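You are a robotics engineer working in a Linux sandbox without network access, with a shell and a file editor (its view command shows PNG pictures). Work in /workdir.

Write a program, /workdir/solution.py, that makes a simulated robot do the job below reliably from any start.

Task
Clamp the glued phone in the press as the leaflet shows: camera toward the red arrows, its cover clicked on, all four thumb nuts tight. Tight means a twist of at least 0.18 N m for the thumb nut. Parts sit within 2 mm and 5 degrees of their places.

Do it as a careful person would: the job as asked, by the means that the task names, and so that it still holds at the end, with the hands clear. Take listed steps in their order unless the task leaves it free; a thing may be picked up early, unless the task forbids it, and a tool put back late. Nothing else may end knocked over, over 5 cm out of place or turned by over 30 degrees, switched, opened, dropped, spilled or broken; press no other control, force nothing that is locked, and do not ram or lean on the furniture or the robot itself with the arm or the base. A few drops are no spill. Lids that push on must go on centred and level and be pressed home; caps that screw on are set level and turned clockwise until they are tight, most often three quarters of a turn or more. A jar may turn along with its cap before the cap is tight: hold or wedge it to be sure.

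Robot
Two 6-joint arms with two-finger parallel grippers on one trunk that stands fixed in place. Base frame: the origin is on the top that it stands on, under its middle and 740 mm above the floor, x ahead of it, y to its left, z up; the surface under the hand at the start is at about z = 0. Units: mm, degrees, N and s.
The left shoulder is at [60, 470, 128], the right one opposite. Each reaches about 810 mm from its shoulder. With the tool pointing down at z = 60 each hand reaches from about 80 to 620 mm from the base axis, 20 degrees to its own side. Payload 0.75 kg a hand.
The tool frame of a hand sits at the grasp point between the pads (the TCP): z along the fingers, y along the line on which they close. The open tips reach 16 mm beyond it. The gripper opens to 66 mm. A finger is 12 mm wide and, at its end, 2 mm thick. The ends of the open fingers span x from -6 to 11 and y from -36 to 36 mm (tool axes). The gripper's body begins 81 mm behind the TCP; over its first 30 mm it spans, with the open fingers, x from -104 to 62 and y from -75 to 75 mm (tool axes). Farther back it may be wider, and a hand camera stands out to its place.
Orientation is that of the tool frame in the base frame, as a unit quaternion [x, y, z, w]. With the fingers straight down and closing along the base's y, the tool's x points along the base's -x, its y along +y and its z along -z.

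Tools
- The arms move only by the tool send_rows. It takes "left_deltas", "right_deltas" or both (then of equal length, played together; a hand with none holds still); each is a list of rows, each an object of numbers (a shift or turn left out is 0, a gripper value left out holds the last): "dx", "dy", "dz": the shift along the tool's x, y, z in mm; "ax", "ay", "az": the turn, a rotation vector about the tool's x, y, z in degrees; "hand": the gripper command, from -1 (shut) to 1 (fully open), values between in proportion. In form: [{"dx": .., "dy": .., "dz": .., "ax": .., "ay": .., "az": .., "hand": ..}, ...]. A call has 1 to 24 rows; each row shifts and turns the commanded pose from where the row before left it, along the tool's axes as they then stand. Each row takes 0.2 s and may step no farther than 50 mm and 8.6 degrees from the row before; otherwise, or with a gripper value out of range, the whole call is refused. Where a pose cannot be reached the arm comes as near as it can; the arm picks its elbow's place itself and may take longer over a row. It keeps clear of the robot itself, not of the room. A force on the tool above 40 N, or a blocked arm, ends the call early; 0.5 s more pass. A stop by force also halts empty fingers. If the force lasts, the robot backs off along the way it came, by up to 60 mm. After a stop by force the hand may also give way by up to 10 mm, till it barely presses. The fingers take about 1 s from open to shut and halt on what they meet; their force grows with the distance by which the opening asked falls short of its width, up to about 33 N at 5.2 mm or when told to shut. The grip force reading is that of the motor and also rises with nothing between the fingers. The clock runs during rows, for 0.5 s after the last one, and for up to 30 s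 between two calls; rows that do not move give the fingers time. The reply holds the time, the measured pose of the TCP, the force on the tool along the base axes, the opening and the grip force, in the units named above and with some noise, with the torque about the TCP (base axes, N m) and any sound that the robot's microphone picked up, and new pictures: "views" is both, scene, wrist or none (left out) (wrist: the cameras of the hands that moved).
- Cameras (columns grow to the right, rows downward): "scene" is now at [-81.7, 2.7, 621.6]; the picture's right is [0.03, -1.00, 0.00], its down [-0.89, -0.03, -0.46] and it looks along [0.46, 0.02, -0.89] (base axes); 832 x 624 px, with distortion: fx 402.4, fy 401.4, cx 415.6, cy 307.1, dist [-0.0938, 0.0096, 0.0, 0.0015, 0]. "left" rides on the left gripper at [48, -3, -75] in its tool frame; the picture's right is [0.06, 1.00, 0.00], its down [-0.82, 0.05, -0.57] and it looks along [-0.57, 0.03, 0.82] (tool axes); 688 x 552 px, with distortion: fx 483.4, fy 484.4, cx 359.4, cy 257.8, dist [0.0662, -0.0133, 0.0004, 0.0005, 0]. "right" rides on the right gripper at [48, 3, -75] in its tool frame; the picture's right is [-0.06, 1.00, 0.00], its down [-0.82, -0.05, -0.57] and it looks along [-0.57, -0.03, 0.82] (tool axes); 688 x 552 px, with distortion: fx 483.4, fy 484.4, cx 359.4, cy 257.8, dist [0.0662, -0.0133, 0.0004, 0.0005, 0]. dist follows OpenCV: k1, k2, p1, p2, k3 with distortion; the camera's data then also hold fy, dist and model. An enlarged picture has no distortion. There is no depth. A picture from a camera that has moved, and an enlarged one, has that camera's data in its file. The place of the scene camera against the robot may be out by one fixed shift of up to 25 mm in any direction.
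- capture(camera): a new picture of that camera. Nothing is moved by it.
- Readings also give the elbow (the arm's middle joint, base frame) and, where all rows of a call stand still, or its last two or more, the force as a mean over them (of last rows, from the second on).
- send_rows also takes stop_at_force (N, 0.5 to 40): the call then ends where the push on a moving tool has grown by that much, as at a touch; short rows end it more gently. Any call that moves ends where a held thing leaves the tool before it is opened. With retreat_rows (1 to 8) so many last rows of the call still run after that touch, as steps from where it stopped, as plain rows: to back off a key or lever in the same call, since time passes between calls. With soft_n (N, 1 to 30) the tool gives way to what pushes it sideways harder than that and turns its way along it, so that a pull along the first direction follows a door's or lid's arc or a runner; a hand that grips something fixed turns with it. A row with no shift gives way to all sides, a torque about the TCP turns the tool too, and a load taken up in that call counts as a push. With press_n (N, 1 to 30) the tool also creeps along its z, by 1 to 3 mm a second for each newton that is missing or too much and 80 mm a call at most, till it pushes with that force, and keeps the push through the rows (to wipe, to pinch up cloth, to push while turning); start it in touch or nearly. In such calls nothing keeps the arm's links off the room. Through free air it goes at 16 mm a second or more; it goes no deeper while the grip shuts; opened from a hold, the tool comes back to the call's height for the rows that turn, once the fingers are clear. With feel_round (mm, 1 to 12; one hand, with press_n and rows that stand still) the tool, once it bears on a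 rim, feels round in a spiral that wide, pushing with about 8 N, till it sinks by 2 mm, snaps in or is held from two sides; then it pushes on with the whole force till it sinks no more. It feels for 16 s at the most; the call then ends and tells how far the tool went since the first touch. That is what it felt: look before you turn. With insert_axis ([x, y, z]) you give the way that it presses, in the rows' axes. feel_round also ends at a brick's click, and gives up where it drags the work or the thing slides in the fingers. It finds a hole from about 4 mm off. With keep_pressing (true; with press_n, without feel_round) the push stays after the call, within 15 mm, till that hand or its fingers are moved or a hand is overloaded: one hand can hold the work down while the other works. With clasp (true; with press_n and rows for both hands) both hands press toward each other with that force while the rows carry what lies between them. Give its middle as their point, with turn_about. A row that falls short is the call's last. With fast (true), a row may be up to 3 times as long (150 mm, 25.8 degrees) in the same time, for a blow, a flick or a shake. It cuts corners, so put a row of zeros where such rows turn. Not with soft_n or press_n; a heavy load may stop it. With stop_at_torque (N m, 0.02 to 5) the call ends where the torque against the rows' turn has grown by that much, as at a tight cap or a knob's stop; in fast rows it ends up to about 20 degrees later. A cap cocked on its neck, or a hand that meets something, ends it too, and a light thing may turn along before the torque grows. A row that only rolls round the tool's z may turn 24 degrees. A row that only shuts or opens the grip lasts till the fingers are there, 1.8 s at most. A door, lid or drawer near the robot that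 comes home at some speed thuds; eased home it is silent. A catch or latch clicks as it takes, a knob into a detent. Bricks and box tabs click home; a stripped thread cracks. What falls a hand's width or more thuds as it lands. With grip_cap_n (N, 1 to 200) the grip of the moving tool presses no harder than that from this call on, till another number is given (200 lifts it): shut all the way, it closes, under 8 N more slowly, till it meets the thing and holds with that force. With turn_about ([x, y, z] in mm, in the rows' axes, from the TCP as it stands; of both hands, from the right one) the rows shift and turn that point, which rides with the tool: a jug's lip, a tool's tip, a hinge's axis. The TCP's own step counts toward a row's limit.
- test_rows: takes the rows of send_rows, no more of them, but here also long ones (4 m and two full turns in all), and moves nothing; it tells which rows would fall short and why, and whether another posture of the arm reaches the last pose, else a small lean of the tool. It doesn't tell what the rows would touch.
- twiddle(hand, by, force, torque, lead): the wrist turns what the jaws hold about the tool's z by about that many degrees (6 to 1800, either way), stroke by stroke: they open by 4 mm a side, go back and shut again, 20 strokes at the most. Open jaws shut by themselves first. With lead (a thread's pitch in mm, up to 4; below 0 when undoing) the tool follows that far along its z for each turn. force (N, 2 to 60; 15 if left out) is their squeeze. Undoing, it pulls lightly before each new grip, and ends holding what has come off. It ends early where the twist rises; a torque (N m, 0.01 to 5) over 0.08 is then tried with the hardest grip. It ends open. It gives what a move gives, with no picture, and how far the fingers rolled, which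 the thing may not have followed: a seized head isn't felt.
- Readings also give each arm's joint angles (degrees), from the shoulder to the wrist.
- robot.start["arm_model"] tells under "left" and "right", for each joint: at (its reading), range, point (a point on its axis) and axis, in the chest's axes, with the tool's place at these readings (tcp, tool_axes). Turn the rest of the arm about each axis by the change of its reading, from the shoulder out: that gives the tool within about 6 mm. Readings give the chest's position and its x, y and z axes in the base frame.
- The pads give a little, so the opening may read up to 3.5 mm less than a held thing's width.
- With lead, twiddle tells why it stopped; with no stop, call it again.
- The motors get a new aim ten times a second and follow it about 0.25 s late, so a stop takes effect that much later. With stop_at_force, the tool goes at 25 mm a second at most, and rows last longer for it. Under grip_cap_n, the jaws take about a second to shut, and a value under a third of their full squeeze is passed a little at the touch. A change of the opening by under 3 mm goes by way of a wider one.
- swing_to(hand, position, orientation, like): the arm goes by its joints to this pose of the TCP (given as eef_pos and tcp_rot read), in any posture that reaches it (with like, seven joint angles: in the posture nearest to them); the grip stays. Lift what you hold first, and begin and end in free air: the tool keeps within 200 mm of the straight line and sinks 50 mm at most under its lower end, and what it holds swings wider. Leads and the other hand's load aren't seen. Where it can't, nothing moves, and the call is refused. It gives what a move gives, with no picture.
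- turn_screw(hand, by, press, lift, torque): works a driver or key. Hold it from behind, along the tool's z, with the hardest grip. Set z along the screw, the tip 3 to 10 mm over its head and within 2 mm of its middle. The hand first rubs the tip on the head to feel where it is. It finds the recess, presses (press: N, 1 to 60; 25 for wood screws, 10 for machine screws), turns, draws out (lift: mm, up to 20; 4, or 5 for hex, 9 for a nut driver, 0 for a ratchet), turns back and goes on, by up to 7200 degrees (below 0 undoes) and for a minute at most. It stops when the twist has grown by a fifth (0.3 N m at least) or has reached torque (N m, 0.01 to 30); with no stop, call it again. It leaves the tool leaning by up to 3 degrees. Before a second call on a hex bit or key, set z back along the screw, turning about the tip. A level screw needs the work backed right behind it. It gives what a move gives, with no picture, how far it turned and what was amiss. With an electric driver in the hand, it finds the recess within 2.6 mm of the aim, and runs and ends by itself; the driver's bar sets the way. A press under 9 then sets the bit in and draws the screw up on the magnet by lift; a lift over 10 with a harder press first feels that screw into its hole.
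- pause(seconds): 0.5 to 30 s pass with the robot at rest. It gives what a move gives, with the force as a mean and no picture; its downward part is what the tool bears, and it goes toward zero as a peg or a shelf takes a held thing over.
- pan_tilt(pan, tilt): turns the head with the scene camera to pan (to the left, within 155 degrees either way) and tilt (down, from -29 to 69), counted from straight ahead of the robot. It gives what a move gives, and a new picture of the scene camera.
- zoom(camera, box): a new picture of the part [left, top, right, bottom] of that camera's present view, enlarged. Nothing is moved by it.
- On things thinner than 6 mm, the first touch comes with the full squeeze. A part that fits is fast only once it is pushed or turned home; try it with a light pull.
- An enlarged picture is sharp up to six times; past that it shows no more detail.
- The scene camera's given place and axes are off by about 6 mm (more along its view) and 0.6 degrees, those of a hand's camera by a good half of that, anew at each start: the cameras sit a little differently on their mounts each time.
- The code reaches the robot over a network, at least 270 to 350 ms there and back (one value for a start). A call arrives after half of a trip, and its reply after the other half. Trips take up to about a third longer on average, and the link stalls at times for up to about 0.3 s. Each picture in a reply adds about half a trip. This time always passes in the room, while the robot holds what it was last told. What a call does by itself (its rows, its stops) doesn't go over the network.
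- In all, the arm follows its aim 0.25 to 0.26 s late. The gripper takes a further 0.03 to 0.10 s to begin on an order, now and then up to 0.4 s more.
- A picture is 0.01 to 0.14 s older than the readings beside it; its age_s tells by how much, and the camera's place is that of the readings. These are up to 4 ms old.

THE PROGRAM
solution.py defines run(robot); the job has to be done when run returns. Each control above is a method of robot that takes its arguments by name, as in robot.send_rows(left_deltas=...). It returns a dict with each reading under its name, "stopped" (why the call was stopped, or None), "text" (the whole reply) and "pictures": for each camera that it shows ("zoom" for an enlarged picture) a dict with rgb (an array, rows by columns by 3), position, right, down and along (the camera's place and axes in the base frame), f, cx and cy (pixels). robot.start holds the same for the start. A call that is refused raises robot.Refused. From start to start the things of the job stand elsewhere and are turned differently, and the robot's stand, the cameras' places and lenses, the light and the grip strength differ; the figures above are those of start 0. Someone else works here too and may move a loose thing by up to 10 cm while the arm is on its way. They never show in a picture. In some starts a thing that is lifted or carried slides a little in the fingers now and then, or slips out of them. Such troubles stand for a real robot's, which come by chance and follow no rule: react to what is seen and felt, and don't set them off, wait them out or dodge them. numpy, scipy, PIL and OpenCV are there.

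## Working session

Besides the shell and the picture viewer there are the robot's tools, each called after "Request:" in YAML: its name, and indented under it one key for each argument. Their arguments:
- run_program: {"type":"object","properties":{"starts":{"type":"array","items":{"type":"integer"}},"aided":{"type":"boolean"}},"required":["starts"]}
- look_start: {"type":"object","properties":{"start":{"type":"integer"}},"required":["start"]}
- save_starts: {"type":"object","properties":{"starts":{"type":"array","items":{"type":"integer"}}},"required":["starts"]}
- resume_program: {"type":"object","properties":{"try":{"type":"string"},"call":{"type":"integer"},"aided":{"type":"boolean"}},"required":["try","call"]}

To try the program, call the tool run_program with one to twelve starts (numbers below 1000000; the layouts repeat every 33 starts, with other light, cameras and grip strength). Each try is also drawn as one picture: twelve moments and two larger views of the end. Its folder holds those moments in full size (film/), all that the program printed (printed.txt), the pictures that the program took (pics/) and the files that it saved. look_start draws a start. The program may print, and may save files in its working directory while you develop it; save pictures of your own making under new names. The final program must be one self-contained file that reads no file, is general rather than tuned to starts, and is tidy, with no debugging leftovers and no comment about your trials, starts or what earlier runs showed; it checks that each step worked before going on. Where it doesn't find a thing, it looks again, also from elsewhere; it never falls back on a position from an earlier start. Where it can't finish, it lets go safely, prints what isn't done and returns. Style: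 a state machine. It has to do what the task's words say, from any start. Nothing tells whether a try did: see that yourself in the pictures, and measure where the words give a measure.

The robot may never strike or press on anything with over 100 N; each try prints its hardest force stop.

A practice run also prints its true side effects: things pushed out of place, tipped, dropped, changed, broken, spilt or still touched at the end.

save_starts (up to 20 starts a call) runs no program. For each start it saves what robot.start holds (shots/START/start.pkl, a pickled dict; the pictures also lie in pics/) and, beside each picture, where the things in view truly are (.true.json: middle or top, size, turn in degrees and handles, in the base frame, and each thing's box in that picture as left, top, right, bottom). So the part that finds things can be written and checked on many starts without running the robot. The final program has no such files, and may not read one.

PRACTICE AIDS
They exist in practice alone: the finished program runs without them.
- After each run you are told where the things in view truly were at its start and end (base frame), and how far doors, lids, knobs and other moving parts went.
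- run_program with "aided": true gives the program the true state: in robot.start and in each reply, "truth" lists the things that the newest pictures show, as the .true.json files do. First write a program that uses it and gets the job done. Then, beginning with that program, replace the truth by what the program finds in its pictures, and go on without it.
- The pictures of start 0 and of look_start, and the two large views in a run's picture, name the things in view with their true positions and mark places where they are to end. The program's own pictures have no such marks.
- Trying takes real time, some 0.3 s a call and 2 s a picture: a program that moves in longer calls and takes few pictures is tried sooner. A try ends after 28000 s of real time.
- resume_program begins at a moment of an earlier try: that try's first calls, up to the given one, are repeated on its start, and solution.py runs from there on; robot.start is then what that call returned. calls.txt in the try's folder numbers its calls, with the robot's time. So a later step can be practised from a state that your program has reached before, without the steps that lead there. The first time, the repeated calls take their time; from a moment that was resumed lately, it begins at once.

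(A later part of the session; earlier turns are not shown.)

```bash
cd /workdir && cat dev/src/70_job.py
```

```text
# ---------------------------------------------------------------------------
# The job
# ---------------------------------------------------------------------------

HOVER = 15.0
PATIENCE = 45
AIMING_OFFSETS = [(0, 0), (0, 0), (0, 1.3), (0, -1.3), (1.3, 0), (-1.3, 0)]
SEARCH_POINTS = [(440, 300), (420, 60), (240, 200), (90, 150), (180, 0),
                 (90, -150), (240, -260), (370, -170), (440, -300), (420, -60)]
FIRM_GRIP = 200
PITCH = 1.0
# A stroke on a nut: the hand's angles at its start and end, degrees a row, and the rise in twist that ends it.
STROKE, STROKE_PACE, RESISTANCE = (-160.0, 130.0), 13.2, 0.08
# Twists as the wrist reads them, with some 0.08 of its own friction on top of the nut's: the least that counts
# as tight, one that is ample, and the one at which the hand stops turning.
TIGHT, AMPLE, UTMOST = 0.3, 0.35, 0.42


def parking(arm):
    return shift(330, arm.sign * 310, 290) @ DOWN


class Job:
    """A state machine: each state is a method that does one step and returns the next state."""

    def __init__(self, robot):
        self.rig = Rig(robot)
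        self.bench = None
        self.steps = leaflet_steps()
        self.cover_seat, self.pad_seat = self.steps[2][0], self.steps[3][0]
        self.clicked, self.loose = False, list(self.steps[-1])
        self.move = self.held = self.flats = None
        self.setbacks = self.corrections = 0

    def run(self, state):
        """Go from state to state, and give up when too many of them have brought no progress."""
        least, stalled = np.inf, 0
        while state is not None:
            if len(self.left_to_do()) < least:
                least, stalled, self.setbacks = len(self.left_to_do()), 0, 0
            stalled += 1
            try:
                state = self.give_up() if stalled == PATIENCE else state()
            except (Setback, np.linalg.LinAlgError, cv2.error) as setback:
                print(f"Setback in {state.__name__}: {setback}.")
                self.setbacks += 1
                state = self.recover

    def left_to_do(self):
        seated = {} if self.bench is None else self.bench.seated
        left = [f"{seat.kind.name} not in place" for step in self.steps for seat in step if seat not in seated]
        return left + ["cover not clicked on"] * (not self.clicked) + ["nut not tight"] * len(self.loose)

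    def open_seats(self):
        """The empty seats of the first step that is not complete, from left to right."""
        for step in self.steps:
            seats = [seat for seat in step if seat not in self.bench.seated]
            if seats:
                return sorted(seats, key=lambda seat: -carry(self.bench.press, seat.pose[:3, 3])[1].round(-1))
        return []

    def choose(self, overview):
        """Plan the move of a part that this overview shows to the next open seat; tells whether there is one."""
        bench, seats = self.bench, self.open_seats()
        kind = seats[0].kind
        found = bench.candidates(kind, overview)
        found[:len(seats)] = sorted(found[:len(seats)], key=lambda pose: -pose[1, 3])
        found.sort(key=lambda pose: sum(np.linalg.norm((pose - failed)[:2, 3]) < 15 for failed in bench.failures) // 2)
        for rough in found + [bench.press @ seats[0].pose] * (not kind.round):
            pose = bench.examine(kind, rough, overview)
            if pose is not None and not (kind is NUT and bench.on_stud(pose)):
                self.move = plan(bench, pose, seats[0])
                if self.move is not None:
                    return True
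        return False

    # -- Moving about ---------------------------------------------------------

    def travel(self, arm, goal, **options):
        """Up, across and down to the goal, wide of the robot's post and of the arm's own shoulder."""
        if arm.adrift:
            arm.go(raised(arm.tool), pace=20)
            arm.take_bearings()
        ends = raised(arm.tool), raised(goal)
        line = np.linspace(ends[0][:2, 3], ends[1][:2, 3], 12)
        goals = [ends[0]] if ends[0][2, 3] > arm.tool[2, 3] + 5 else []
        for middle, too_near, wide in ((arm.shoulder[:2], 310, 335), (np.zeros(2), 170, 220)):
            distances = np.linalg.norm(line - middle, axis=1)
            nearest = distances.argmin()
            if distances[nearest] < too_near and 0 < nearest < 11:
                point = middle + (line[nearest] - middle) * wide / distances[nearest]
                goals.append(shift(*point, TRAVEL_HEIGHT + 20) @ DOWN)
        goals += [ends[1]] if ends[1][2, 3] > goal[2, 3] + 5 else []
        arm.go(*goals, goal, **options)

    def park(self, but=None):
        for arm in self.rig.arms:
            if arm is not but and (arm.adrift or np.linalg.norm(difference(parking(arm), arm.tool)[:3]) > 30):
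                self.travel(arm, parking(arm))

    # -- Working with a part --------------------------------------------------

    def grips(self):
        """Whether the fingers stand as far apart as the part is wide."""
        return -6 < self.move.arm.opening - self.move.kind.width < 1.5

    def take_hold(self):
        """Look at the part from close by, and close the fingers on it; returns the pose in which it was seen."""
        move = self.move
        arm, kind = move.arm, move.kind
        self.park(but=arm)
        self.travel(arm, move.source @ move.grasp @ shift(z=-LOOK_BACK), opening=open_width(kind))
        free = 5 if tilt(move.source) else 0.5
        blockers = [arm.fingers] + self.bench.blockers(move.source)
        height = 0.25 if kind is NUT and free < 1 else 2 if kind.round else 5
        view = arm.look()
        pose, share = best_fit(view, kind.shape, move.source, [4, 4, height, free, free, 3], blockers, 8)
        flipped = kind is NUT and right_way_round(view, kind, pose, blockers) is not pose
        if share < (0.55 if kind.round else 0.75) or flipped:
            raise Setback(f"the {kind.name} does not lie as it was seen")
        pick = pose @ move.grasp
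        over = pick @ shift(z=-(kind.height - kind.grip + 5))
        arm.go(over, pace=20)
        arm.settle(over, TIP, 1.2, 3, 4, 4)
        if tilt(pick) > 20:
            arm.go(pick, pace=6, learn=False)
        for _ in range(3):
            miss = arm.miss(pick, TIP)
            if miss[2] < -0.9 or np.hypot(*miss[:2]) > 1.2:
                arm.edge(pick, TIP, learn=False)
        arm.set_opening(0, grip_cap_n=FIRM_GRIP)
        if not self.grips():
            raise Setback(f"the fingers did not close on the {kind.name}")
        self.held = inverse(arm.tool) @ pose
        self.held[1, 3] = 0
        return pose

    def let_go(self):
        arm = self.move.arm
        self.held = None
        arm.set_opening(max(open_width(self.move.kind), arm.opening))
        arm.go(arm.tool @ shift(z=-20), pace=10, learn=False)

    def put_down(self):
        """Put the held part on the move's target, and let go."""
        arm, target = self.move.arm, self.move.target
        self.travel(arm, self.holding_at(target, HOVER + 5)[0])
        self.look_in_hand(arm.look())
        arm.go(self.holding_at(target, 4)[0], pace=10)
        arm.go(self.holding_at(target, -1)[0], pace=4, learn=False)
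        self.let_go()

    def free_hand(self):
        """Put back what is still held, unless the press holds it too, or back away with open fingers."""
        move = self.move
        if self.held is not None and self.grips() and not move.captive:
            if move.seat is not None:
                move.target, move.seat = way_back(self.bench, move), None
            self.put_down()
        elif move is not None and move.arm.tool[2, 3] < TRAVEL_HEIGHT + 60:
            self.let_go()
        self.held = None

    def look_in_hand(self, view):
        """Measure how the part lies in the fingers, also if it has slid; tells whether it was made out."""
        arm, kind = self.move.arm, self.move.kind
        pose, view.pose = view.pose, arm.mount
        fingers = [(fingers_shape(arm.opening), np.eye(4))]
        spread = [3, 0.7, 0.5, 0.2, 0.2, 0.2] if kind is NUT else [3, 0.7, 2, 1, 2, 1.5]
        held, share = best_fit(view, kind.shape, self.held, spread, fingers)
        for pitch in (0, 12, -12) if share < 0.8 else ():
            slid, its_share = best_fit(view, kind.shape, self.held @ turn(y=pitch), [8, 0.7, 6, 1, 8, 2], fingers, 12)
            if its_share > share + 0.12:
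                held, share = slid, its_share
        view.pose = pose
        if share < (0.5 if kind.round else 0.7) or not self.grips():
            return False
        self.held = held
        return True

    def sight_press(self, view, blockers):
        """The press's pose as a hand's camera sees it."""
        spread = [0.5, 0.5, 0.2, 0.05, 0.05, 0.1]
        press, share = fit(view, PRESS, self.bench.press, spread, blockers + self.bench.contents(), slack=2)
        if share < 0.5:
            raise Setback("the hand's camera does not make out the press")
        return press

    def sight_seat(self):
        """The held part's pose when seated, from a picture that shows both it and the press."""
        arm, kind = self.move.arm, self.move.kind
        view = arm.look()
        if not self.look_in_hand(view):
            raise Setback(f"the {kind.name} is not in the fingers as it should be")
        press = self.sight_press(view, [arm.fingers, (kind.shape, arm.tool @ self.held)])
        target = press @ inverse(self.bench.press) @ self.move.target
        return shift(*target[:3, 3]) @ turn(z=heading(arm.tool @ self.held)) if kind.round else target

    def look_closely(self):
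        """Bring the hand's camera over the move's seat; returns the pose of the part that sits there."""
        move = self.move
        arm, seat = move.arm, move.seat
        self.travel(arm, move.target @ move.grasp @ shift(z=-LOOK_BACK - seat.entry), opening=open_width(move.kind))
        overview = Overview(arm)
        press = self.sight_press(overview.view, [arm.fingers])
        if not self.bench.inspect(seat, overview, overview.view, press, [arm.fingers]):
            raise Setback(f"the {move.kind.name} does not sit in its place")
        return press @ self.bench.seated[seat]

    def holding_at(self, target, height):
        """The tool's pose that holds the part so high over the target, and the part's underside in the tool's frame."""
        return shift(z=height) @ target @ inverse(self.held), carry(self.held, [0, 0, -self.move.kind.top])

    def aim(self):
        """Bring the held part to just above its seat; returns its pose when seated."""
        arm, kind, entry = self.move.arm, self.move.kind, self.move.seat.entry
        for _ in range(5):
            target = self.sight_seat()
            miss = difference(shift(z=entry + HOVER) @ target, arm.tool @ self.held)
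            if np.hypot(*miss[:2]) < 3.2 and np.abs(miss[3:]).max() < 1.5:
                return target
            arm.go(self.holding_at(target, entry + HOVER)[0], pace=10)
        raise Setback(f"the {kind.name} does not come to rest over its place")

    def lower(self, target, height):
        """Lower the held part to this height over its seat, with a wiggle where it catches; tells if it got there."""
        arm = self.move.arm
        goal, bottom = self.holding_at(target, height - 1)
        for wiggle in (0, 0, 1.2, 2.2):
            arm.edge(goal, bottom, wiggle=wiggle, learn=False)
            if arm.miss(goal, bottom)[2] > -2:
                return True
        return False

    def sits(self):
        """Whether the hand's camera shows the held part down in its seat."""
        arm, kind, seat = self.move.arm, self.move.kind, self.move.seat
        target = self.sight_seat()
        errors = carry(arm.tool @ self.held, kind.corners) - carry(target, kind.corners)
        proud = errors[:, 2].mean() if kind.round else errors[:, 2].max()
        return np.hypot(*errors.mean(0)[:2]) < seat.play and proud < seat.rest + seat.proud

    def straddle(self, nut, angle):
        """Turn the open hand to this angle and centre it on the nut, the tips below the nut but clear of the bar."""
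        arm, axis = self.move.arm, TIP * UP
        arm.roll_to(angle, open_width(NUT))
        tips = np.r_[nut[:2], (nut[2] + self.move.target[2, 3]) / 2 - NUT.top - 3]
        goal = shift(*tips) @ turn(z=heading(arm.tool @ DOWN)) @ DOWN @ shift(*-axis)
        for _ in range(3):
            if not -8 < arm.miss(goal, axis)[2] < 2.5:
                arm.go(shift(z=5) @ goal, pace=15)
            arm.settle(goal, axis, 1.2, 10, 2.5, 5)
            if np.abs(arm.miss(goal, axis)[:3]).max() < 2.5:
                return
        raise Setback("the hand does not come to rest at the nut")

    def wrench(self):
        """Grip the nut and turn it on by small steps while the grip holds; returns the greatest twist that lasted."""
        arm = self.move.arm
        arm.set_opening(0, grip_cap_n=FIRM_GRIP)
        start, twists = arm.tool, [0, 0]
        while len(twists) < 20 and max(twists) - 0.12 < twists[-1] < UTMOST:
            twist = arm.roll_to(arm.rolled + 2.5)
            if np.hypot(*arm.miss(start, TIP * UP)[:2]) > 1.5 or not self.grips():
                break
            twists.append(twist)
        return twists[-1] if twists[-1] >= UTMOST else np.convolve(twists, np.ones(3) / 3).max()

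    def is_down(self, nut):
        return nut[2] < self.move.target[2, 3] + 2.5

    # -- States ---------------------------------------------------------------

    def calibrate(self):
        """Find the press, and make both arms and the scene camera agree on where it is."""
        rig = self.rig
        self.park()
        rig.aim_head((0, 12, -12)[self.setbacks % 3], 62)
        rough = fit(rig.scene, PRESS, find_press(rig.scene), [10, 10, 10, 1, 1, 5], search=8, slack=6)[0]
        view = rig.look(carry(rough, box(-90, 90, -75, 75, 0, STUD_HEIGHT)))
        seen, share = fit(view, PRESS, rough, [10, 10, 10, 1, 1, 2], slack=3)
        if share < 0.6:
            raise Setback("the press is not to be seen")
        rig.white = rig.white * colour_cast(view, seen)
        calibration = Calibration(rig, shift(*seen[:2, 3], PLATE_TOP) @ turn(z=heading(seen)))
        for arm in rig.arms:
            calibration.calibrate(arm)
            self.park()
        rig.scene.pose = calibration.press @ inverse(seen) @ rig.scene.pose
        self.bench = Bench(rig, calibration.press)
        return self.survey

    def survey(self):
        """Look over the bench with the scene camera, and decide what comes next."""
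        bench = self.bench
        self.park()
        view = bench.look_at_press(self.open_seats())
        if self.move is not None and self.setbacks:
            for seat in self.open_seats():
                bench.inspect(seat, bench.overview, view, bench.press)
        self.move = None
        if self.cover_seat in bench.seated and not self.clicked:
            return self.click
        astray = self.pad_seat in bench.seated and bench.strayed(self.pad_seat, view)
        if astray and self.corrections < 6 and len(self.loose) == len(STUDS):
            return self.straighten
        if not self.open_seats():
            return self.run_down if self.loose else self.finish
        bench.survey()
        return self.fetch if self.setbacks % 3 < 2 and self.choose(bench.overview) else self.search

    def search(self):
        """Look for the next part with the hands' cameras: where it seems to lie, at the press, then all over."""
        bench, kind = self.bench, self.open_seats()[0].kind
        points = [pose[:3, 3] for pose in bench.candidates(kind, bench.overview)[:2] + [bench.press]]
        for point in points + [np.array([x, y, 0.0]) for x, y in SEARCH_POINTS]:
            viewpoints = (viewpoint for viewpoint in self.rig.viewpoints(point) if bench.has_room(viewpoint[1]))
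            for arm, pose in islice(viewpoints, 1):
                self.park(but=arm)
                self.travel(arm, pose, opening=FULL_OPENING)
                if self.choose(Overview(arm)):
                    return self.fetch
        raise Setback(f"no {kind.name} that can be taken is to be seen")

    def fetch(self):
        """Take the part and lift it."""
        bench, move = self.bench, self.move
        self.take_hold()
        if move.kind is COVER:
            self.rig.sounds.clear()
        underside = carry(move.source, move.kind.corners * [1, 1, 0] - [0, 0, move.kind.top])
        if move.kind.riser and (underside[:, 2] - bench.ground[cells_of(underside)]).min() > move.kind.riser / 2:
            bench.risers.append(underside)
        move.arm.go(shift(z=15) @ move.arm.tool, pace=10)
        return self.set_down if move.seat is None else self.insert

    def set_down(self):
        """Put the part on a free spot, from where it is taken anew."""
        self.put_down()
        return self.survey

    def insert(self):
        """Lower the part into its seat; where it catches, lift it and try a little to one side."""
        move = self.move
        arm, kind, seat = move.arm, move.kind, move.seat
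        self.travel(arm, self.holding_at(move.target, seat.entry + HOVER)[0])
        for offset in AIMING_OFFSETS:
            target = shift(*offset) @ self.aim()
            arm.settle(*self.holding_at(target, seat.entry + 6), 0.7, 5 if kind.round else 0.35, 3, 5)
            if kind in (COVER, ORANGE_PAD):
                return self.lay_on
            move.captive = kind is NUT
            heights = sorted({max(seat.entry - 6, seat.rest), seat.rest}, reverse=True)
            if (all(self.lower(target, height) for height in heights) and kind.round) or self.sits():
                self.let_go()
                return self.check
            move.captive = False
            arm.go(shift(z=10) @ arm.tool, self.holding_at(target, seat.entry + HOVER)[0], pace=10, learn=False)
        raise Setback(f"the {kind.name} does not go into its place")

    def lay_on(self):
        """Lay the part on the phone, where no guide centres it; the cover drops in from just over the phone's rim."""
        target = self.sight_seat()
        height = 1.2 - carry(inverse(self.held), TIP)[2] if self.move.kind is COVER else 0.3
        self.move.arm.settle(*self.holding_at(target, height), 0.4, 0.25 if self.move.kind is COVER else 0.6, 2, 12)
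        self.let_go()
        return self.check

    def check(self):
        """See that the part that was let go sits in its seat: with the scene camera, or else from close by."""
        bench = self.bench
        self.park()
        view = bench.look_at_press(self.open_seats())
        if not bench.inspect(self.move.seat, bench.overview, view, bench.press):
            self.look_closely()
        bench.undisturbed = None
        return self.survey

    def click(self):
        """Press on the cover with shut fingers, in its middle and then toward its ends, till it snaps home."""
        arm = self.rig.nearest_arm(self.bench.press[:3, 3])
        for along, depth in ((0, 8), (40, 14), (-40, 14), (0, 25)):
            touch = self.bench.press @ shift(along, 0, 14) @ DOWN @ shift(*-TIP)
            self.travel(arm, shift(z=10) @ touch, opening=2)
            arm.edge(shift(z=-depth) @ touch, TIP, learn=False)
            arm.go(shift(z=20) @ touch, pace=10, learn=False)
            if any("snap" in sound or "click" in sound for sound in self.rig.sounds):
                self.clicked = True
                return self.survey
        del self.bench.seated[self.cover_seat]
        raise Setback("the cover does not click")

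    def straighten(self):
        """Slide the orange pad, which nothing holds sideways till the nuts are tight, back to its place."""
        self.corrections += 1
        move = self.move = move_in_place(self.bench, self.pad_seat)
        target = self.take_hold() @ inverse(self.bench.seated[move.seat]) @ move.seat.pose
        move.arm.settle(*self.holding_at(target, 0), 0.4, 0.6, 3, 4)
        self.let_go()
        return self.survey

    def run_down(self):
        """Run the next of the nuts, which are taken crosswise, down its stud by long strokes, till it resists."""
        seat = self.loose[0]
        self.loose = self.loose[1:] + [seat]
        self.move = move_in_place(self.bench, seat)
        arm, nut = self.move.arm, self.look_closely()[:3, 3]
        for _ in range(12):
            self.straddle(nut, STROKE[0])
            arm.roll_to(STROKE[1], 0, STROKE_PACE, grip_cap_n=FIRM_GRIP, stop_at_torque=RESISTANCE)
            if arm.adrift:
                self.flats = arm.rolled
                self.let_go()
                return self.draw_up
            nut[2] = max(self.move.target[2, 3], nut[2] - PITCH * np.ptp(STROKE) / 360)
        raise Setback("the nut does not come down")

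    def draw_up(self):
        """Draw the nut up tight, with a fresh grip a little farther on wherever the fingers slip over its corners."""
        arm, nut = self.move.arm, self.look_closely()[:3, 3]
        if not self.is_down(nut):
            raise Setback("the nut resists above its ring")
        angle, twists = self.flats - 5, [0]
        while len(twists) <= 6 and max(twists) < AMPLE:
            self.straddle(nut, wrapped(angle, 180))
            twists.append(self.wrench())
            angle = arm.rolled + 10
        self.let_go()
        if max(twists) < TIGHT or not self.is_down(self.look_closely()[:3, 3]):
            raise Setback("the nut has not come tight")
        self.loose.remove(self.move.seat)
        return self.survey

    def recover(self):
        """Note the grasp that failed, get the hand free, and begin afresh with what is to be seen."""
        if self.move is not None:
            self.bench.failures.append((self.move.source if self.held is None else self.move.target) @ self.move.grasp)
        self.free_hand()
        return self.calibrate if self.bench is None else self.survey

    def give_up(self):
        """Let go safely and take the hands away."""
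        for step in (self.free_hand, self.free_hand, self.park):
            try:
                step()
            except Setback as setback:
                print(f"Setback while giving up: {setback}.")
        return self.finish

    def finish(self):
        """Say how the job stands."""
        left = self.left_to_do()
        if self.bench is not None and self.pad_seat in self.bench.seated and self.bench.offset(self.pad_seat) > 2:
            left.append("orange pad out of place")
        print(f"Not done: {', '.join(left)}." if left else "Done: the phone is clamped and all four nuts are tight.")


def run(robot):
    job = Job(robot)
    job.run(job.calibrate)
```

```bash
cd /workdir && cat dev/src/60_plan.py && cat tmp/t41.py; ls runs/026_start52 runs/026_start52/states 2>/dev/null | head -50
```

```text
# ---------------------------------------------------------------------------
# Planning: which arm takes a part, how, and where it puts it
# ---------------------------------------------------------------------------

TRAVEL_HEIGHT = 125.0
LOOK_BACK = 45.0
BETWEEN_ARMS = np.array([170.0, 0.0])
# How far into the ground the fingertips are sent to pinch up the cover where it lies flat.
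PINCH = 4.0
LEANS = (0, 12, -12, 24, -24, 35, -35, 40, 45, -45)


def raised(pose):
    return shift(z=max(0.0, TRAVEL_HEIGHT - pose[2, 3])) @ pose


def open_width(kind):
    return min(kind.width + 11, FULL_OPENING)


def grasp_of(kind, yaw, lean, short=0.0):
    """The tool's pose in a part's frame. With a lean of 90 or more it holds a round part that has fallen over."""
    height = kind.grip - kind.top + 5 * abs(np.sin(np.radians(lean))) * (kind is not SLEEVE)
    height, deeper = (0, 4.5) if abs(lean) >= 90 else (height, 0)
    tips = turn(z=yaw) @ shift(-kind.off_centre, 0, height) @ turn(y=lean) @ DOWN @ shift(z=deeper - short)
    return tips @ shift(*-TIP)


def grasp_yaws(kind):
    return range(0, 360, 15 if kind.round else 180)


def seating_leans(kind):
    """How the hand may lean while it puts a part into the press."""
    return [lean for lean in LEANS if abs(lean) <= (35 if kind is BAR else 12)]


def roll_of(arm, tool):
    """How far the hand is turned from the way in which its arm points."""
    toward = tool[:2, 3] - arm.shoulder[:2]
    return abs(wrapped(heading(tool @ DOWN) - np.degrees(np.arctan2(toward[1], toward[0]))))


@dataclass
class Move:
    """An arm takes a part from `source` to `target`, which is a seat's pose or a free spot.

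    The grasp has this yaw and lean on the part. A `captive` part is held by the press and must not be lifted.
    """

    arm: Arm
    kind: Kind
    source: np.ndarray
    target: np.ndarray
    grasp: np.ndarray
    yaw: float
    lean: float = 0.0
    cost: float = 0.0
    seat: Seat = None
    captive: bool = False


class Room:
    """How much room the hand has round a part at one pose, where it lies or where it is to go."""

    def __init__(self, bench, kind, pose, lying_there):
        self.bench, self.kind, self.pose, self.lying_there = bench, kind, pose, lying_there
        heights = bench.obstacles(carry(pose, kind.corners) if lying_there else None).astype(np.float32)
        self.firm = widened(np.maximum(bench.fixed, bench.tall), 2)
        self.near, self.wide = widened(heights, 2), widened(heights, 8)
        self.fingers = finger_points(open_width(kind))
        self.known = {}

    def rate(self, arm, yaw, lean):
        """The cost of a grasp, its yaw, and how far it has to stay short of its depth; None if there is no room."""
        bench, kind = self.bench, self.kind
        tool = shift(z=0 if self.lying_there else kind.drop) @ self.pose @ grasp_of(kind, yaw, lean)
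        if tool[2, 2] > -0.64:
            return None
        fingers, hand = carry(tool, self.fingers), carry(tool, HAND)
        sunk = (self.firm[cells_of(fingers)] - fingers[:, 2]).max()
        short = max(0.0, sunk + 0.5 - PINCH * (kind is COVER and self.lying_there))
        if short > 0.6 * (kind.height - kind.grip) or (hand[:, 2] - self.wide[cells_of(hand)]).min() < 4:
            return None
        stretch = np.linalg.norm(carry(raised(tool), WRIST) - arm.shoulder)
        cost = short + 0.004 * roll_of(arm, tool) + 0.02 * tilt(tool) + 0.02 * max(0.0, stretch - 540)
        cost += 3 * sum((np.abs(difference(tool, failed)) < [6] * 3 + [20] * 3).all() for failed in bench.failures)
        for heights, weight in ((self.near, 0.3), (self.wide, 0.04)):
            cost += weight * max(0.0, (heights[cells_of(fingers)] - fingers[:, 2] - short).max())
        if not self.lying_there:
            cost += 0.015 * np.clip(carry(inverse(tool), bench.press[:3, 3])[0] + 30, 0, 90)
        return cost, yaw, short

    def reachable(self, arm, grasp):
        tool = self.pose @ grasp
        above = raised(tool @ shift(z=-LOOK_BACK * self.lying_there))
        return all(arm.workable(arm.angles_for(pose)) for pose in (above, raised(tool), tool))

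    def stances(self, arm, lean):
        """The best workable grasp with this lean as (cost, yaw, short); both of them if the part's ends differ."""
        if (arm, lean) not in self.known:
            rated = sorted(filter(None, (self.rate(arm, yaw, lean) for yaw in grasp_yaws(self.kind))))
            workable = ((cost, yaw, short) for cost, yaw, short in rated
                        if self.reachable(arm, grasp_of(self.kind, yaw, lean, short)))
            self.known[arm, lean] = list(islice(workable, 2 if self.kind.token else 1))
        return self.known[arm, lean]


def best_move(arms, start, end, leans):
    """The cheapest way to take a part from one room to another in one go; None if there is none."""
    best, kind = None, start.kind
    for lean, arm in product(leans, arms):
        if best is not None and best.cost < 0.1 * abs(lean):
            break
        for cost, yaw, short in start.stances(arm, lean):
            for more, end_yaw, end_short in end.stances(arm, lean):
                total = cost + more + 0.06 * abs(lean)
                if (yaw == end_yaw or not kind.token) and (best is None or total < best.cost):
                    grasp = grasp_of(kind, yaw, lean, max(short, end_short))
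                    best = Move(arm, kind, start.pose, end.pose @ turn(z=end_yaw - yaw), grasp, yaw, lean, total)
    return best


def free_spots(bench, kind, near):
    """Poses at which a part can be put down on clear, level ground, the nearest first."""
    heights = bench.obstacles()
    taken = (heights > bench.ground) | (bench.ground > MAT_TOP) | ~bench.plain
    steps = cv2.morphologyEx(bench.ground, cv2.MORPH_GRADIENT, np.ones((3, 3))) > 0
    room, level = (cv2.distanceTransform((~mask).astype(np.uint8), cv2.DIST_L2, 5) * CELL for mask in (taken, steps))
    spots = []
    for yaw in [0] if kind.round else range(0, 180, 30):
        spine = carry(turn(z=yaw), np.linspace(-1, 1, 7)[:, None] * [(kind.length - kind.width) / 2, 0, 0])[:, :2]
        middles = MAP_POINTS[::5, ::5].reshape(-1, 2)
        cells = cells_of(middles[:, None] + spine)
        spare = np.minimum(room[cells].min(1) - 16, level[cells].min(1) - 8) - kind.width / 2
        costs = np.linalg.norm(middles - near, axis=1) - 4 * np.minimum(spare, 12)
        spots += [(cost, yaw, middle) for cost, middle in zip(costs[spare > 0], middles[spare > 0])]
    given = []
    for _, yaw, middle in sorted(spots, key=lambda spot: spot[0]):
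        if all(yaw != other_yaw or np.linalg.norm(middle - other) > 30 for other_yaw, other in given):
            given.append((yaw, middle))
            yield shift(*middle, bench.ground[cells_of(middle)] + kind.top) @ turn(z=yaw)


def plan(bench, pose, seat):
    """The next move that brings the part at this pose to the seat, or to a spot from which it can get there."""
    kind, arms = seat.kind, bench.rig.arms
    on_side = kind.round and tilt(pose) > 60
    start = Room(bench, kind, pose, True)
    end = Room(bench, kind, bench.press @ seat.pose, False)
    if not kind.round or (tilt(pose) < 5 and pose[2, 2] > 0):
        move = best_move(arms, start, end, seating_leans(kind))
        if move is not None and (move.cost < 7 or not kind.round):
            move.seat = seat
            return move
    starts = [start, Room(bench, kind, pose @ turn(x=180), True)] if on_side and kind is not NUT else [start]
    spots = list(islice(free_spots(bench, kind, BETWEEN_ARMS), 12))
    for spot in spots:
        moves = list(filter(None, (best_move(arms, way, Room(bench, kind, spot, False), LEANS) for way in starts)))
        if moves and best_move(arms, Room(bench, kind, spot, True), end, seating_leans(kind)) is not None:
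            return min(moves, key=lambda move: move.cost)
    return lay_on_side(bench, start, spots) if on_side or pose[2, 2] < 0 else None


def lay_on_side(bench, start, spots):
    """A move that lays a fallen round part on its side, where a leaning hand can take it to stand it up."""
    kind, arms = start.kind, bench.rig.arms
    for spot, bearing in product(spots, (90, -90, 45, -45, 135, -135, 0, 180)):
        laid = shift(z=kind.width / 2 - kind.top) @ spot @ turn(z=bearing) @ turn(y=90)
        move = best_move(arms, start, Room(bench, kind, laid, False), (90, -90, 134, -140))
        if move is not None:
            onward = best_move(arms, Room(bench, kind, laid, True), Room(bench, kind, spot, False), LEANS[-3:])
            if onward is not None and onward.cost < 10:
                return move
    return None


def way_back(bench, move):
    """Where the held part can be put down again: where it lay, or a free spot if that was on the press."""
    if np.linalg.norm((move.source - bench.press)[:2, 3]) < 110:
        for spot in islice(free_spots(bench, move.kind, move.source[:2, 3]), 12):
            for _, yaw, _ in Room(bench, move.kind, spot, False).stances(move.arm, move.lean):
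                return spot @ turn(z=yaw - move.yaw)
    return move.source


def move_in_place(bench, seat):
    """A move by which the nearest arm takes hold of a seated part."""
    kind, source, target = seat.kind, bench.press @ bench.seated[seat], bench.press @ seat.pose
    arm = bench.rig.nearest_arm(target[:3, 3])
    yaw = min(grasp_yaws(kind), key=lambda yaw: roll_of(arm, target @ grasp_of(kind, yaw, 0)))
    return Move(arm, kind, source, target, grasp_of(kind, yaw, 0), yaw, seat=seat, captive=True)
exec(open('/workdir/dev/core.py').read())
for run in sys.argv[1:]:
    job=state(run,700); b=job.bench; b.paper,foot=b.find_leaflet(); seat=job.steps[-1][3]; del b.seated[seat]; b.failures=[]
    print(run,b.press[:2,3],b.rig.arms[0].offsets,b.rig.arms[1].offsets)
    for x in (100,150,220,430):
        line=f'{x}:'
        for y in (200,100,0,-100,-200,-300):
            t=time.time(); pose=shift(x,y,b.ground[cells_of([x,y])]+7)@turn(y=180); m=plan(b,pose,seat)
            line+=f'  {"NONE" if m is None else m.arm.side[0]+str(m.lean)+str(m.target[:2,3].astype(int))} {time.time()-t:.0f}s'
        print(line,flush=True)
runs/026_start52:
calls.pkl
calls.txt
dbg
film.png
log.txt
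printed.txt
solution.py
```

```bash
cd /workdir && cat dev/src/55_bench.py
```

```text
# ---------------------------------------------------------------------------
# The bench: what lies where, as the scene camera sees it
# ---------------------------------------------------------------------------

CELL = 2.0
MAP_CORNER = np.array([-120.0, -620.0])
MAP_CELLS = (390, 620)
MAP_POINTS = np.moveaxis(np.indices(MAP_CELLS), 0, -1) * CELL + MAP_CORNER
SURVEY_HEIGHT = 10.0
CLUTTER_HEIGHT = 28.0
WORKSPACE = (MAP_POINTS[..., 0] > -20) & (np.abs(MAP_POINTS[..., 1]) < 500)
GLARE = 245


def cells_of(points):
    cells = np.round((np.asarray(points)[..., :2] - MAP_CORNER) / CELL).astype(int)
    cells = np.clip(cells, 0, np.array(MAP_CELLS) - 1)
    return cells[..., 0], cells[..., 1]


def widened(image, by):
    size = 2 * int(round(by / CELL)) + 1
    return cv2.dilate(image, cv2.getStructuringElement(cv2.MORPH_ELLIPSE, (size, size)))


def despeckled(mask):
    return cv2.morphologyEx(mask.astype(np.uint8), cv2.MORPH_OPEN, np.ones((3, 3)))


def footprint(points, margin=0):
    """The cells of the map that lie under these points' hull."""
    mask = np.zeros(MAP_CELLS, np.uint8)
    corners = np.round((np.asarray(points)[:, 1::-1] - MAP_CORNER[::-1]) / CELL * 16).astype(np.int32)
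    cv2.fillConvexPoly(mask, cv2.convexHull(corners), 1, shift=4)
    return widened(mask, margin) > 0


def top_view(view, height):
    """The picture as a map of the level at this height; black where it shows nothing."""
    pixels = view.pixels(np.dstack([MAP_POINTS, np.full(MAP_CELLS, float(height))]))
    return view.sample(pixels) * view.inside(pixels)[..., None]


def shadow(eye, points, margin):
    """The cells that these points' hull covers in a survey from this eye."""
    return footprint(eye + (points - eye) * ((SURVEY_HEIGHT - eye[2]) / (points[:, 2:] - eye[2])), margin)


def hsv_of(rgb):
    return np.moveaxis(cv2.cvtColor(np.atleast_3d(rgb).reshape(-1, 1, 3), cv2.COLOR_RGB2HSV).reshape(rgb.shape), -1, 0)


class Overview:
    """A picture of a camera as a map of colours. The table's own brightness tells pale from dark."""

    def __init__(self, camera):
        self.camera, self.view = camera, camera.look()
        self.eye = self.view.eye
        self.rgb = cv2.GaussianBlur(top_view(self.view, SURVEY_HEIGHT), (0, 0), 0.6)
        self.hsv = hue, saturation, value = hsv_of(self.rgb)
        self.table = (np.abs(hue - 156) < 14) & (saturation > 0.22) & (saturation < 0.56)
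        self.brightness = np.median(value[self.table]) if self.table.any() else 100.0

    def like(self, kind, hsv=None):
        """Where the map, or these other colours of the same camera, are of this kind's colour. Brass may glare."""
        hue, saturation, value = self.hsv if hsv is None else hsv
        own, play, least, most = kind.colour
        alike = (np.abs(wrapped(hue - own)) <= play) & (saturation >= least) & (saturation <= most)
        glaring = (value > GLARE) & (saturation < least) & (kind is NUT)
        return alike & (value > (0.85 if kind.pale else 0.3) * self.brightness) | glaring

    def coloured(self, view, kind, pose, blockers=()):
        """Whether a picture of this camera shows a part's own colour where it should."""
        face = kind.corners * ([0.987, 0.973, 0] if kind is PHONE else [0.8, 0.8, 0]) + [0, 0, kind.top]
        spots = carry(pose, face * [0.6, 0.6, 0] if kind.round and tilt(pose) > 60 else face)
        seen = ~hidden(view, spots, blockers, 0)
        return self.like(kind, hsv_of(view.colours_at(spots)))[seen].sum() >= 0.4 * seen.sum()


def stencil(outline, yaw, radius, hole=None):
    """A filter that gives a map's mean within this outline, less its hole, turned by yaw."""
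    half, fine = int(radius / CELL) + 1, 4
    image = np.zeros(((2 * half + 1) * fine,) * 2, np.float32)
    for points, value in [(part, 1) for part in outline] + ([] if hole is None else [(hole, 0)]):
        cells = (carry(turn(z=yaw), points)[:, 1::-1] / CELL + half + 0.5) * fine - 0.5
        cv2.fillConvexPoly(image, cv2.convexHull(cells.round().astype(np.int32)), value)
    image = cv2.resize(image, (2 * half + 1,) * 2, interpolation=cv2.INTER_AREA)
    return image / image.sum()


def find_press(view):
    """The press's rough pose in a scene picture: a pale plate on a dark mat, its red marks ahead."""
    top = top_view(view, PLATE_TOP)
    pale = np.log(top.min(-1) + 20)
    pale = np.minimum(pale, np.percentile(pale, 90))
    red = np.clip(top @ RED / (top.max(-1) + 20), 0, 0.4).astype(np.float32)
    plate, marks = PRESS[0].points, [body.points for body in PRESS if body.tint is RED]
    best, pose = -np.inf, None
    for yaw in range(0, 360, 10):
        inner, outer = stencil([plate], yaw, 124), stencil([box(-93, 93, -79, 79, 0, 0)], yaw, 124, plate)
        score = cv2.filter2D(pale, -1, inner - outer) + 2 * cv2.filter2D(red, -1, stencil(marks, yaw, 124) - inner)
        if score.max() > best:
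            best = score.max()
            pose = shift(*MAP_POINTS[np.unravel_index(np.argmax(score), MAP_CELLS)], PLATE_TOP) @ turn(z=yaw)
    return pose


def levelled(pose):
    return shift(*pose[:3, 3]) @ turn(z=heading(pose))


def attitudes(kind, yaw, uneven):
    """The ways in which a part may lie, the likeliest first: how it is turned and how high it is raised."""
    ways = [(turn(z=yaw), raised) for raised in sorted({kind.riser, 0}, reverse=True)]
    if kind.round:
        for slope, count in [(22, 6), (45, 6)] * uneven + [(90, 9)]:
            ways += [(turn(z=bearing) @ turn(y=slope), 0)
                     for bearing in np.arange(count) * (180 if slope == 90 else 360) / count]
    elif uneven:
        slopes = (10, 0), (0, 6), (25, 0), (0, 16), (42, 0), (0, 28), (15, 10), (15, -10)
        ways += [(turn(z=yaw) @ turn(sense * x, sense * y), 0) for x, y in slopes for sense in (1, -1)]
    return ways


def right_way_round(view, kind, pose, blockers):
    """The pose, or its twin of the same outline, whichever shows the part's token or the nut's hub and hole."""
    if kind is NUT:
        ways, spread = (pose, pose @ shift(z=HUB[1]) @ turn(y=180)), [0.2, 0.2, 0.2, 0, 0, 0]
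        own, other = (fit(view, kind.details, way, spread, [(kind.shape[:1], way), *blockers], slack=0.5)[1]
                      for way in ways)
        return ways[other > own + 0.15]
    if kind.token is None:
        return pose
    spots, sense = circle(2.5, 0) + kind.token[0], kind.token[1]
    return max(pose, pose @ turn(z=180), key=lambda way: sense * view.colours_at(carry(way, spots)).mean())


def tidied(kind, pose):
    """The pose, with the top up unless that matters, and set level if it nearly is; a round part's x runs downhill."""
    if pose[2, 2] < 0 and kind is not NUT:
        pose = pose @ turn(y=180)
    slope = np.degrees(np.arccos(np.clip(pose[2, 2], -1, 1)))
    if tilt(pose) < (2.5 if kind.round else 0.8):
        return levelled(pose) @ turn(y=180 * (slope > 90))
    if kind.round:
        return shift(*pose[:3, 3]) @ turn(z=np.degrees(np.arctan2(pose[1, 2], pose[0, 2]))) @ turn(y=slope)
    return pose


class Bench:
    """The press with what is seated in it, the loose parts, and the heights of all that a hand could meet."""

    def __init__(self, rig, press):
        self.rig, self.press = rig, press
        self.seated, self.risers, self.failures = {}, [], []
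        self.undisturbed = None
        guess = press @ shift(24, 0, MAT_TOP - PLATE_TOP)
        self.mat = fit(rig.look(), MAT, guess, [20, 20, 0, 0, 0, 2], search=40, slack=5)[0]
        self.survey()

    def contents(self, press=None):
        """The seated parts, as (shape, pose)."""
        press = self.press if press is None else press
        return [(seat.kind.shape, press @ pose) for seat, pose in self.seated.items()]

    def blockers(self, pose):
        """What else could hide a part at this pose."""
        others = [(shape, place) for shape, place in self.contents() if np.linalg.norm((place - pose)[:3, 3]) > 1]
        return [(PRESS, self.press)] + others if np.linalg.norm((pose - self.press)[:2, 3]) < 200 else []

    def on_stud(self, pose):
        return np.linalg.norm(carry(inverse(self.press), pose[:3, 3])[:2] - STUDS, axis=1).min() < 4

    def survey(self):
        """Map the ground, what is fixed on it and the clutter, from a new picture of the scene camera."""
        self.overview = overview = Overview(self.rig)
        if self.undisturbed is None:
            self.undisturbed = overview.rgb
        _, saturation, value = overview.hsv
        on_mat = footprint(carry(self.mat, MAT[0].points))
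        mat = widened(on_mat.astype(np.uint8), 8) & (saturation < 0.42) & (value < 0.9 * overview.brightness)
        self.clutter = despeckled(~overview.table & (mat == 0)) > 0
        self.plain = ~self.clutter

        self.ground = np.where(on_mat, MAT_TOP, 0).astype(np.float32)
        small = [carry(self.mat, peg) for peg in PEGS] + self.risers
        for shape, pose in [(PRESS, self.press)] + self.contents():
            for body in shape:
                points = carry(pose, body.points)
                self.clutter &= ~shadow(overview.eye, points, 6)
                if body.planes is not None and (body is PRESS[0] or shape is not PRESS):
                    self.ground = np.maximum(self.ground, footprint(points) * np.float32(points[:, 2].max()))
                elif body.planes is not None:
                    small.append(points)
        self.fixed = self.ground
        for points in small:
            self.fixed = np.maximum(self.fixed, footprint(points, 2) * np.float32(points[:, 2].max()))
        self.paper, foot = self.find_leaflet()
        self.tall = self.furniture(foot)
        self.clutter &= self.tall == 0

    def find_leaflet(self):
        """The cells that the leaflet covers in the survey, and the ends of its foot (None if it is not seen)."""
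        beyond = carry(inverse(self.mat), np.dstack([MAP_POINTS, np.zeros(MAP_CELLS)]))[..., 0] > 150
        pale, paper = despeckled(self.overview.like(COVER) & beyond), np.zeros(MAP_CELLS, np.uint8)
        cv2.fillPoly(paper, cv2.findContours(pale, cv2.RETR_EXTERNAL, cv2.CHAIN_APPROX_NONE)[0], 1)
        paper = cv2.morphologyEx(paper, cv2.MORPH_OPEN, np.ones((15, 15)))
        blobs = [cv2.convexHull(blob) for blob in cv2.findContours(paper, cv2.RETR_EXTERNAL, cv2.CHAIN_APPROX_NONE)[0]]
        blobs = [blob for blob in blobs if cv2.contourArea(blob) * CELL ** 2 > 20000]
        if not blobs:
            return np.zeros(MAP_CELLS, bool), None
        corners = cv2.approxPolyDP(max(blobs, key=cv2.contourArea), 3, True)[:, 0, ::-1] * CELL + MAP_CORNER
        sides = zip(corners, np.roll(corners, 1, 0))
        foot = min(sides, key=lambda side: side[0][0] + side[1][0] - abs(side[0][1] - side[1][1]))
        return footprint(corners, 2), sorted(foot, key=lambda end: end[1])

    def furniture(self, foot):
        """The heights of the robot's post and feet, and of the leaflet that stands on this foot."""
        posts = [((0, 0), 55, 45), ((0, 0), 36, 700)]
        posts += [(arm.shoulder[:2], *size) for arm in self.rig.arms for size in ((112, 22), (72, 170))]
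        tall = np.max([(np.linalg.norm(MAP_POINTS - middle, axis=-1) < radius) * height
                       for middle, radius, height in posts], 0)
        if foot is not None:
            width = np.linalg.norm(foot[1] - foot[0])
            x, y = (foot[1] - foot[0]) / width
            behind, aside = np.moveaxis((MAP_POINTS - foot[0]) @ [[y, x], [-x, y]], -1, 0)
            under = (behind > -2) & (aside > -8) & (aside < width + 6)
            tall = np.maximum(tall, under * (5 + np.maximum(behind, 0) / np.tan(np.radians(LEAFLET_LEAN))))
        return tall.astype(np.float32)

    def has_room(self, tool):
        """Whether the open hand at this pose keeps well away from the furniture."""
        points = carry(tool, np.vstack([HAND, finger_points(FULL_OPENING)]))
        return (points[:, 2] > widened(self.tall, 20)[cells_of(points)]).all()

    def obstacles(self, without=None):
        """The heights of all low things, but for the one whose corners are given."""
        clutter = self.clutter if without is None else self.clutter & ~shadow(self.overview.eye, without, 6)
        return np.maximum(np.maximum(self.fixed, self.tall), clutter * (self.ground + CLUTTER_HEIGHT))

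    def likeness(self, kind, overview):
        """A map of where a part of this kind may lie: its colour, but for the press's own and the seated parts'."""
        alike, change = overview.like(kind) & (self.tall == 0) & WORKSPACE, 0
        if overview is self.overview:
            alike, change = alike & ~self.paper, np.abs(overview.rgb - self.undisturbed).max(-1)
        doubles = [body.points for body in PRESS if kind.pale or kind is NUT or (kind is RING and body.tint is RED)]
        for points in doubles:
            alike &= ~shadow(overview.eye, carry(self.press, points), 3) | (change > 0.12 * overview.brightness)
        for seat, pose in self.seated.items():
            if seat.kind is kind:
                alike &= ~shadow(overview.eye, carry(self.press @ pose, kind.corners), 3)
        return alike.astype(np.float32)

    def candidates(self, kind, overview):
        """Rough poses of what looks like a loose part of this kind, the likeliest first."""
        def grown(by):
            length, width = kind.length + 2 * by, kind.width + 2 * by
            return circle(width / 2, 0) if kind.round else oblong(length, width, 1, 0)

        alike, radius = self.likeness(kind, overview), np.hypot(kind.length, kind.width) / 2 + 20
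        yaws = [0] if kind.round else range(0, 180, 6)
        scores = []
        for yaw in yaws:
            if kind is PHONE:
                inner, outer = stencil([grown(1)], yaw, radius, grown(-4)), stencil([grown(-7)], yaw, radius)
            else:
                inner, outer = stencil([grown(0)], yaw, radius), stencil([grown(14)], yaw, radius, grown(8))
            scores.append(cv2.filter2D(alike, -1, inner - outer))
        score, found = np.max(scores, 0), []
        while score.max() > 0.22 and len(found) < 8:
            cell = np.unravel_index(np.argmax(score), MAP_CELLS)
            pose = shift(*MAP_POINTS[cell], SURVEY_HEIGHT) @ turn(z=yaws[np.argmax([each[cell] for each in scores])])
            score[footprint(carry(pose, grown(0.3 * kind.width + 5)))] = 0
            sight = pose[:3, 3] - overview.eye
            line = overview.eye + sight * (np.arange(90.0, -1, -1)[:, None] - overview.eye[2]) / sight[2]
            pose[:3, 3] = line[np.argmax(line[:, 2] <= self.ground[cells_of(line)] + kind.top)]
            found.append(pose)
        return found

    def resting(self, kind, pose, eye, raised=0):
        """The pose, slid along the line of sight till the part rests on the ground."""
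        sight = pose[:3, 3] - eye
        for _ in range(2):
            points = carry(pose, np.vstack([kind.corners * [share, share, 1] for share in (1, 0.7, 0.4)]))
            floors = self.ground[cells_of(points)]
            lowest = np.argmin(points[:, 2])
            floor = floors[lowest] if 3 < tilt(pose) < 80 else np.percentile(floors, 60)
            pose = shift(*((floor + raised - points[lowest, 2]) * sight / sight[2])) @ pose
        return pose

    def examine(self, kind, rough, overview):
        """The exact pose of a loose part near this rough one, from an enlarged picture; None if it is none."""
        half = np.array([kind.length, kind.width]) / 2 + (22 if kind.round else 12)
        view = overview.camera.look(carry(rough, box(-half[0], half[0], -half[1], half[1], -10, 20)))
        blockers, corners = self.blockers(rough), carry(rough, kind.corners)
        uneven = bool(np.ptp(self.obstacles(corners)[footprint(corners, 6)]) > 1)
        best, best_share = None, 0.58
        for attitude, raised in attitudes(kind, heading(rough), uneven):
            pose = shift(*rough[:3, 3]) @ attitude
            if pose[:3, 2] @ (view.eye - pose[:3, 3]) < 0:
                pose = pose @ turn(y=180)
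            propped = tilt(pose) > 1 or (uneven and not raised)
            turns = [8 * propped, 8 * propped, 8]
            pose = self.resting(kind, pose, view.eye, raised)
            pose = fit(view, kind.shape, pose, [8, 8, 0, *turns], blockers, 9, 3)[0]
            pose = self.resting(kind, right_way_round(view, kind, pose, blockers), view.eye, raised)
            spread = [4, 4, 5] if propped and not kind.round else [2, 2, 0.5]
            pose, share = fit(view, kind.shape, pose, spread + turns, blockers, slack=1.2)
            share -= 0.002 * tilt(pose)
            if share > best_share + (0.02 if best is None else 0.06) and overview.coloured(view, kind, pose):
                best, best_share = pose, share
            if best_share > 0.8 and not raised:
                break
        if best is None:
            return None
        return tidied(kind, max(best, self.resting(kind, best, view.eye), key=lambda pose: pose[2, 3]))

    def look_at_press(self, seats):
        """An enlarged picture of the press, by which its pose is kept up to date. These seats may be taken too."""
        for border, search, turns in ((4, 0, []), (40, 35, range(-12, 13, 4)), (110, 105, range(-24, 25, 6))):
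            view = self.rig.look(carry(self.press, box(-79 - border, 79 + border, -65 - border, 65 + border, 0, 60)))
            press = self.press
            if search:
                whole = PRESS + [body.moved(pose) for seat, pose in self.seated.items() for body in seat.kind.shape]
                fits = [fit(view, whole, press @ turn(z=yaw), [30, 30, 0, 0, 0, 4], (), search, 4) for yaw in turns]
                press = max(fits, key=lambda result: result[1])[0]
                view = self.rig.look(carry(press, box(-83, 83, -69, 69, 0, 60)))
            blockers = self.contents(press) + [(seat.kind.shape, press @ seat.pose) for seat in seats]
            press, share = best_fit(view, PRESS, press, [3, 3, 0, 0, 0, 1], blockers, 4)
            if share > 0.5:
                self.press = press
                return view
        raise Setback("the press is not to be seen")

    def locate(self, seat, overview, view, press, blockers=(), search=4):
        """The pose, in the press's frame, of the part at this seat; None if it is not made out.

        The picture shows the press at the given pose. A nut may stand anywhere along its thread.
        """
        kind = seat.kind
        others = [(other.kind.shape, press @ pose) for other, pose in self.seated.items() if other is not seat]
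        guess, spread = press @ seat.pose, [2, 2, 0, 0, 0, 2]
        shape, least = (SEATED_PAD, 0.7) if kind is ORANGE_PAD else (kind.shape, 0.6 if kind.round else 0.75)
        if kind is NUT:
            guess, spread = shift(z=seat.rest / 2) @ guess, [0.3, 0.3, 4, 0, 0, 0]
        pose, share = best_fit(view, shape, guess, spread, [*blockers, (PRESS, press), *others], search)
        if share > least and overview.coloured(view, kind, pose, others):
            return inverse(press) @ pose
        return None

    def inspect(self, seat, overview, view, press, blockers=()):
        """Note, and tell, whether the seat holds its part."""
        self.seated.pop(seat, None)
        pose = self.locate(seat, overview, view, press, blockers)
        if pose is not None:
            miss = np.abs(difference(pose, seat.pose))
            if np.hypot(*miss[:2]) < min(1.7, seat.play + 0.2) and miss[2] < 10 and (seat.kind.round or miss[5] < 3):
                self.seated[seat] = pose
        return seat in self.seated

    def strayed(self, seat, view):
        """Measure a seated part anew in a picture of the scene camera; tells whether it has left its place."""
        pose = self.locate(seat, self.overview, view, self.press, search=10)
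        if pose is None:
            return False
        self.seated[seat] = pose
        return self.offset(seat) > seat.play + 0.3 or abs(heading(inverse(seat.pose) @ pose)) > 3

    def offset(self, seat):
        return np.linalg.norm((self.seated[seat] - seat.pose)[:2, 3])
```

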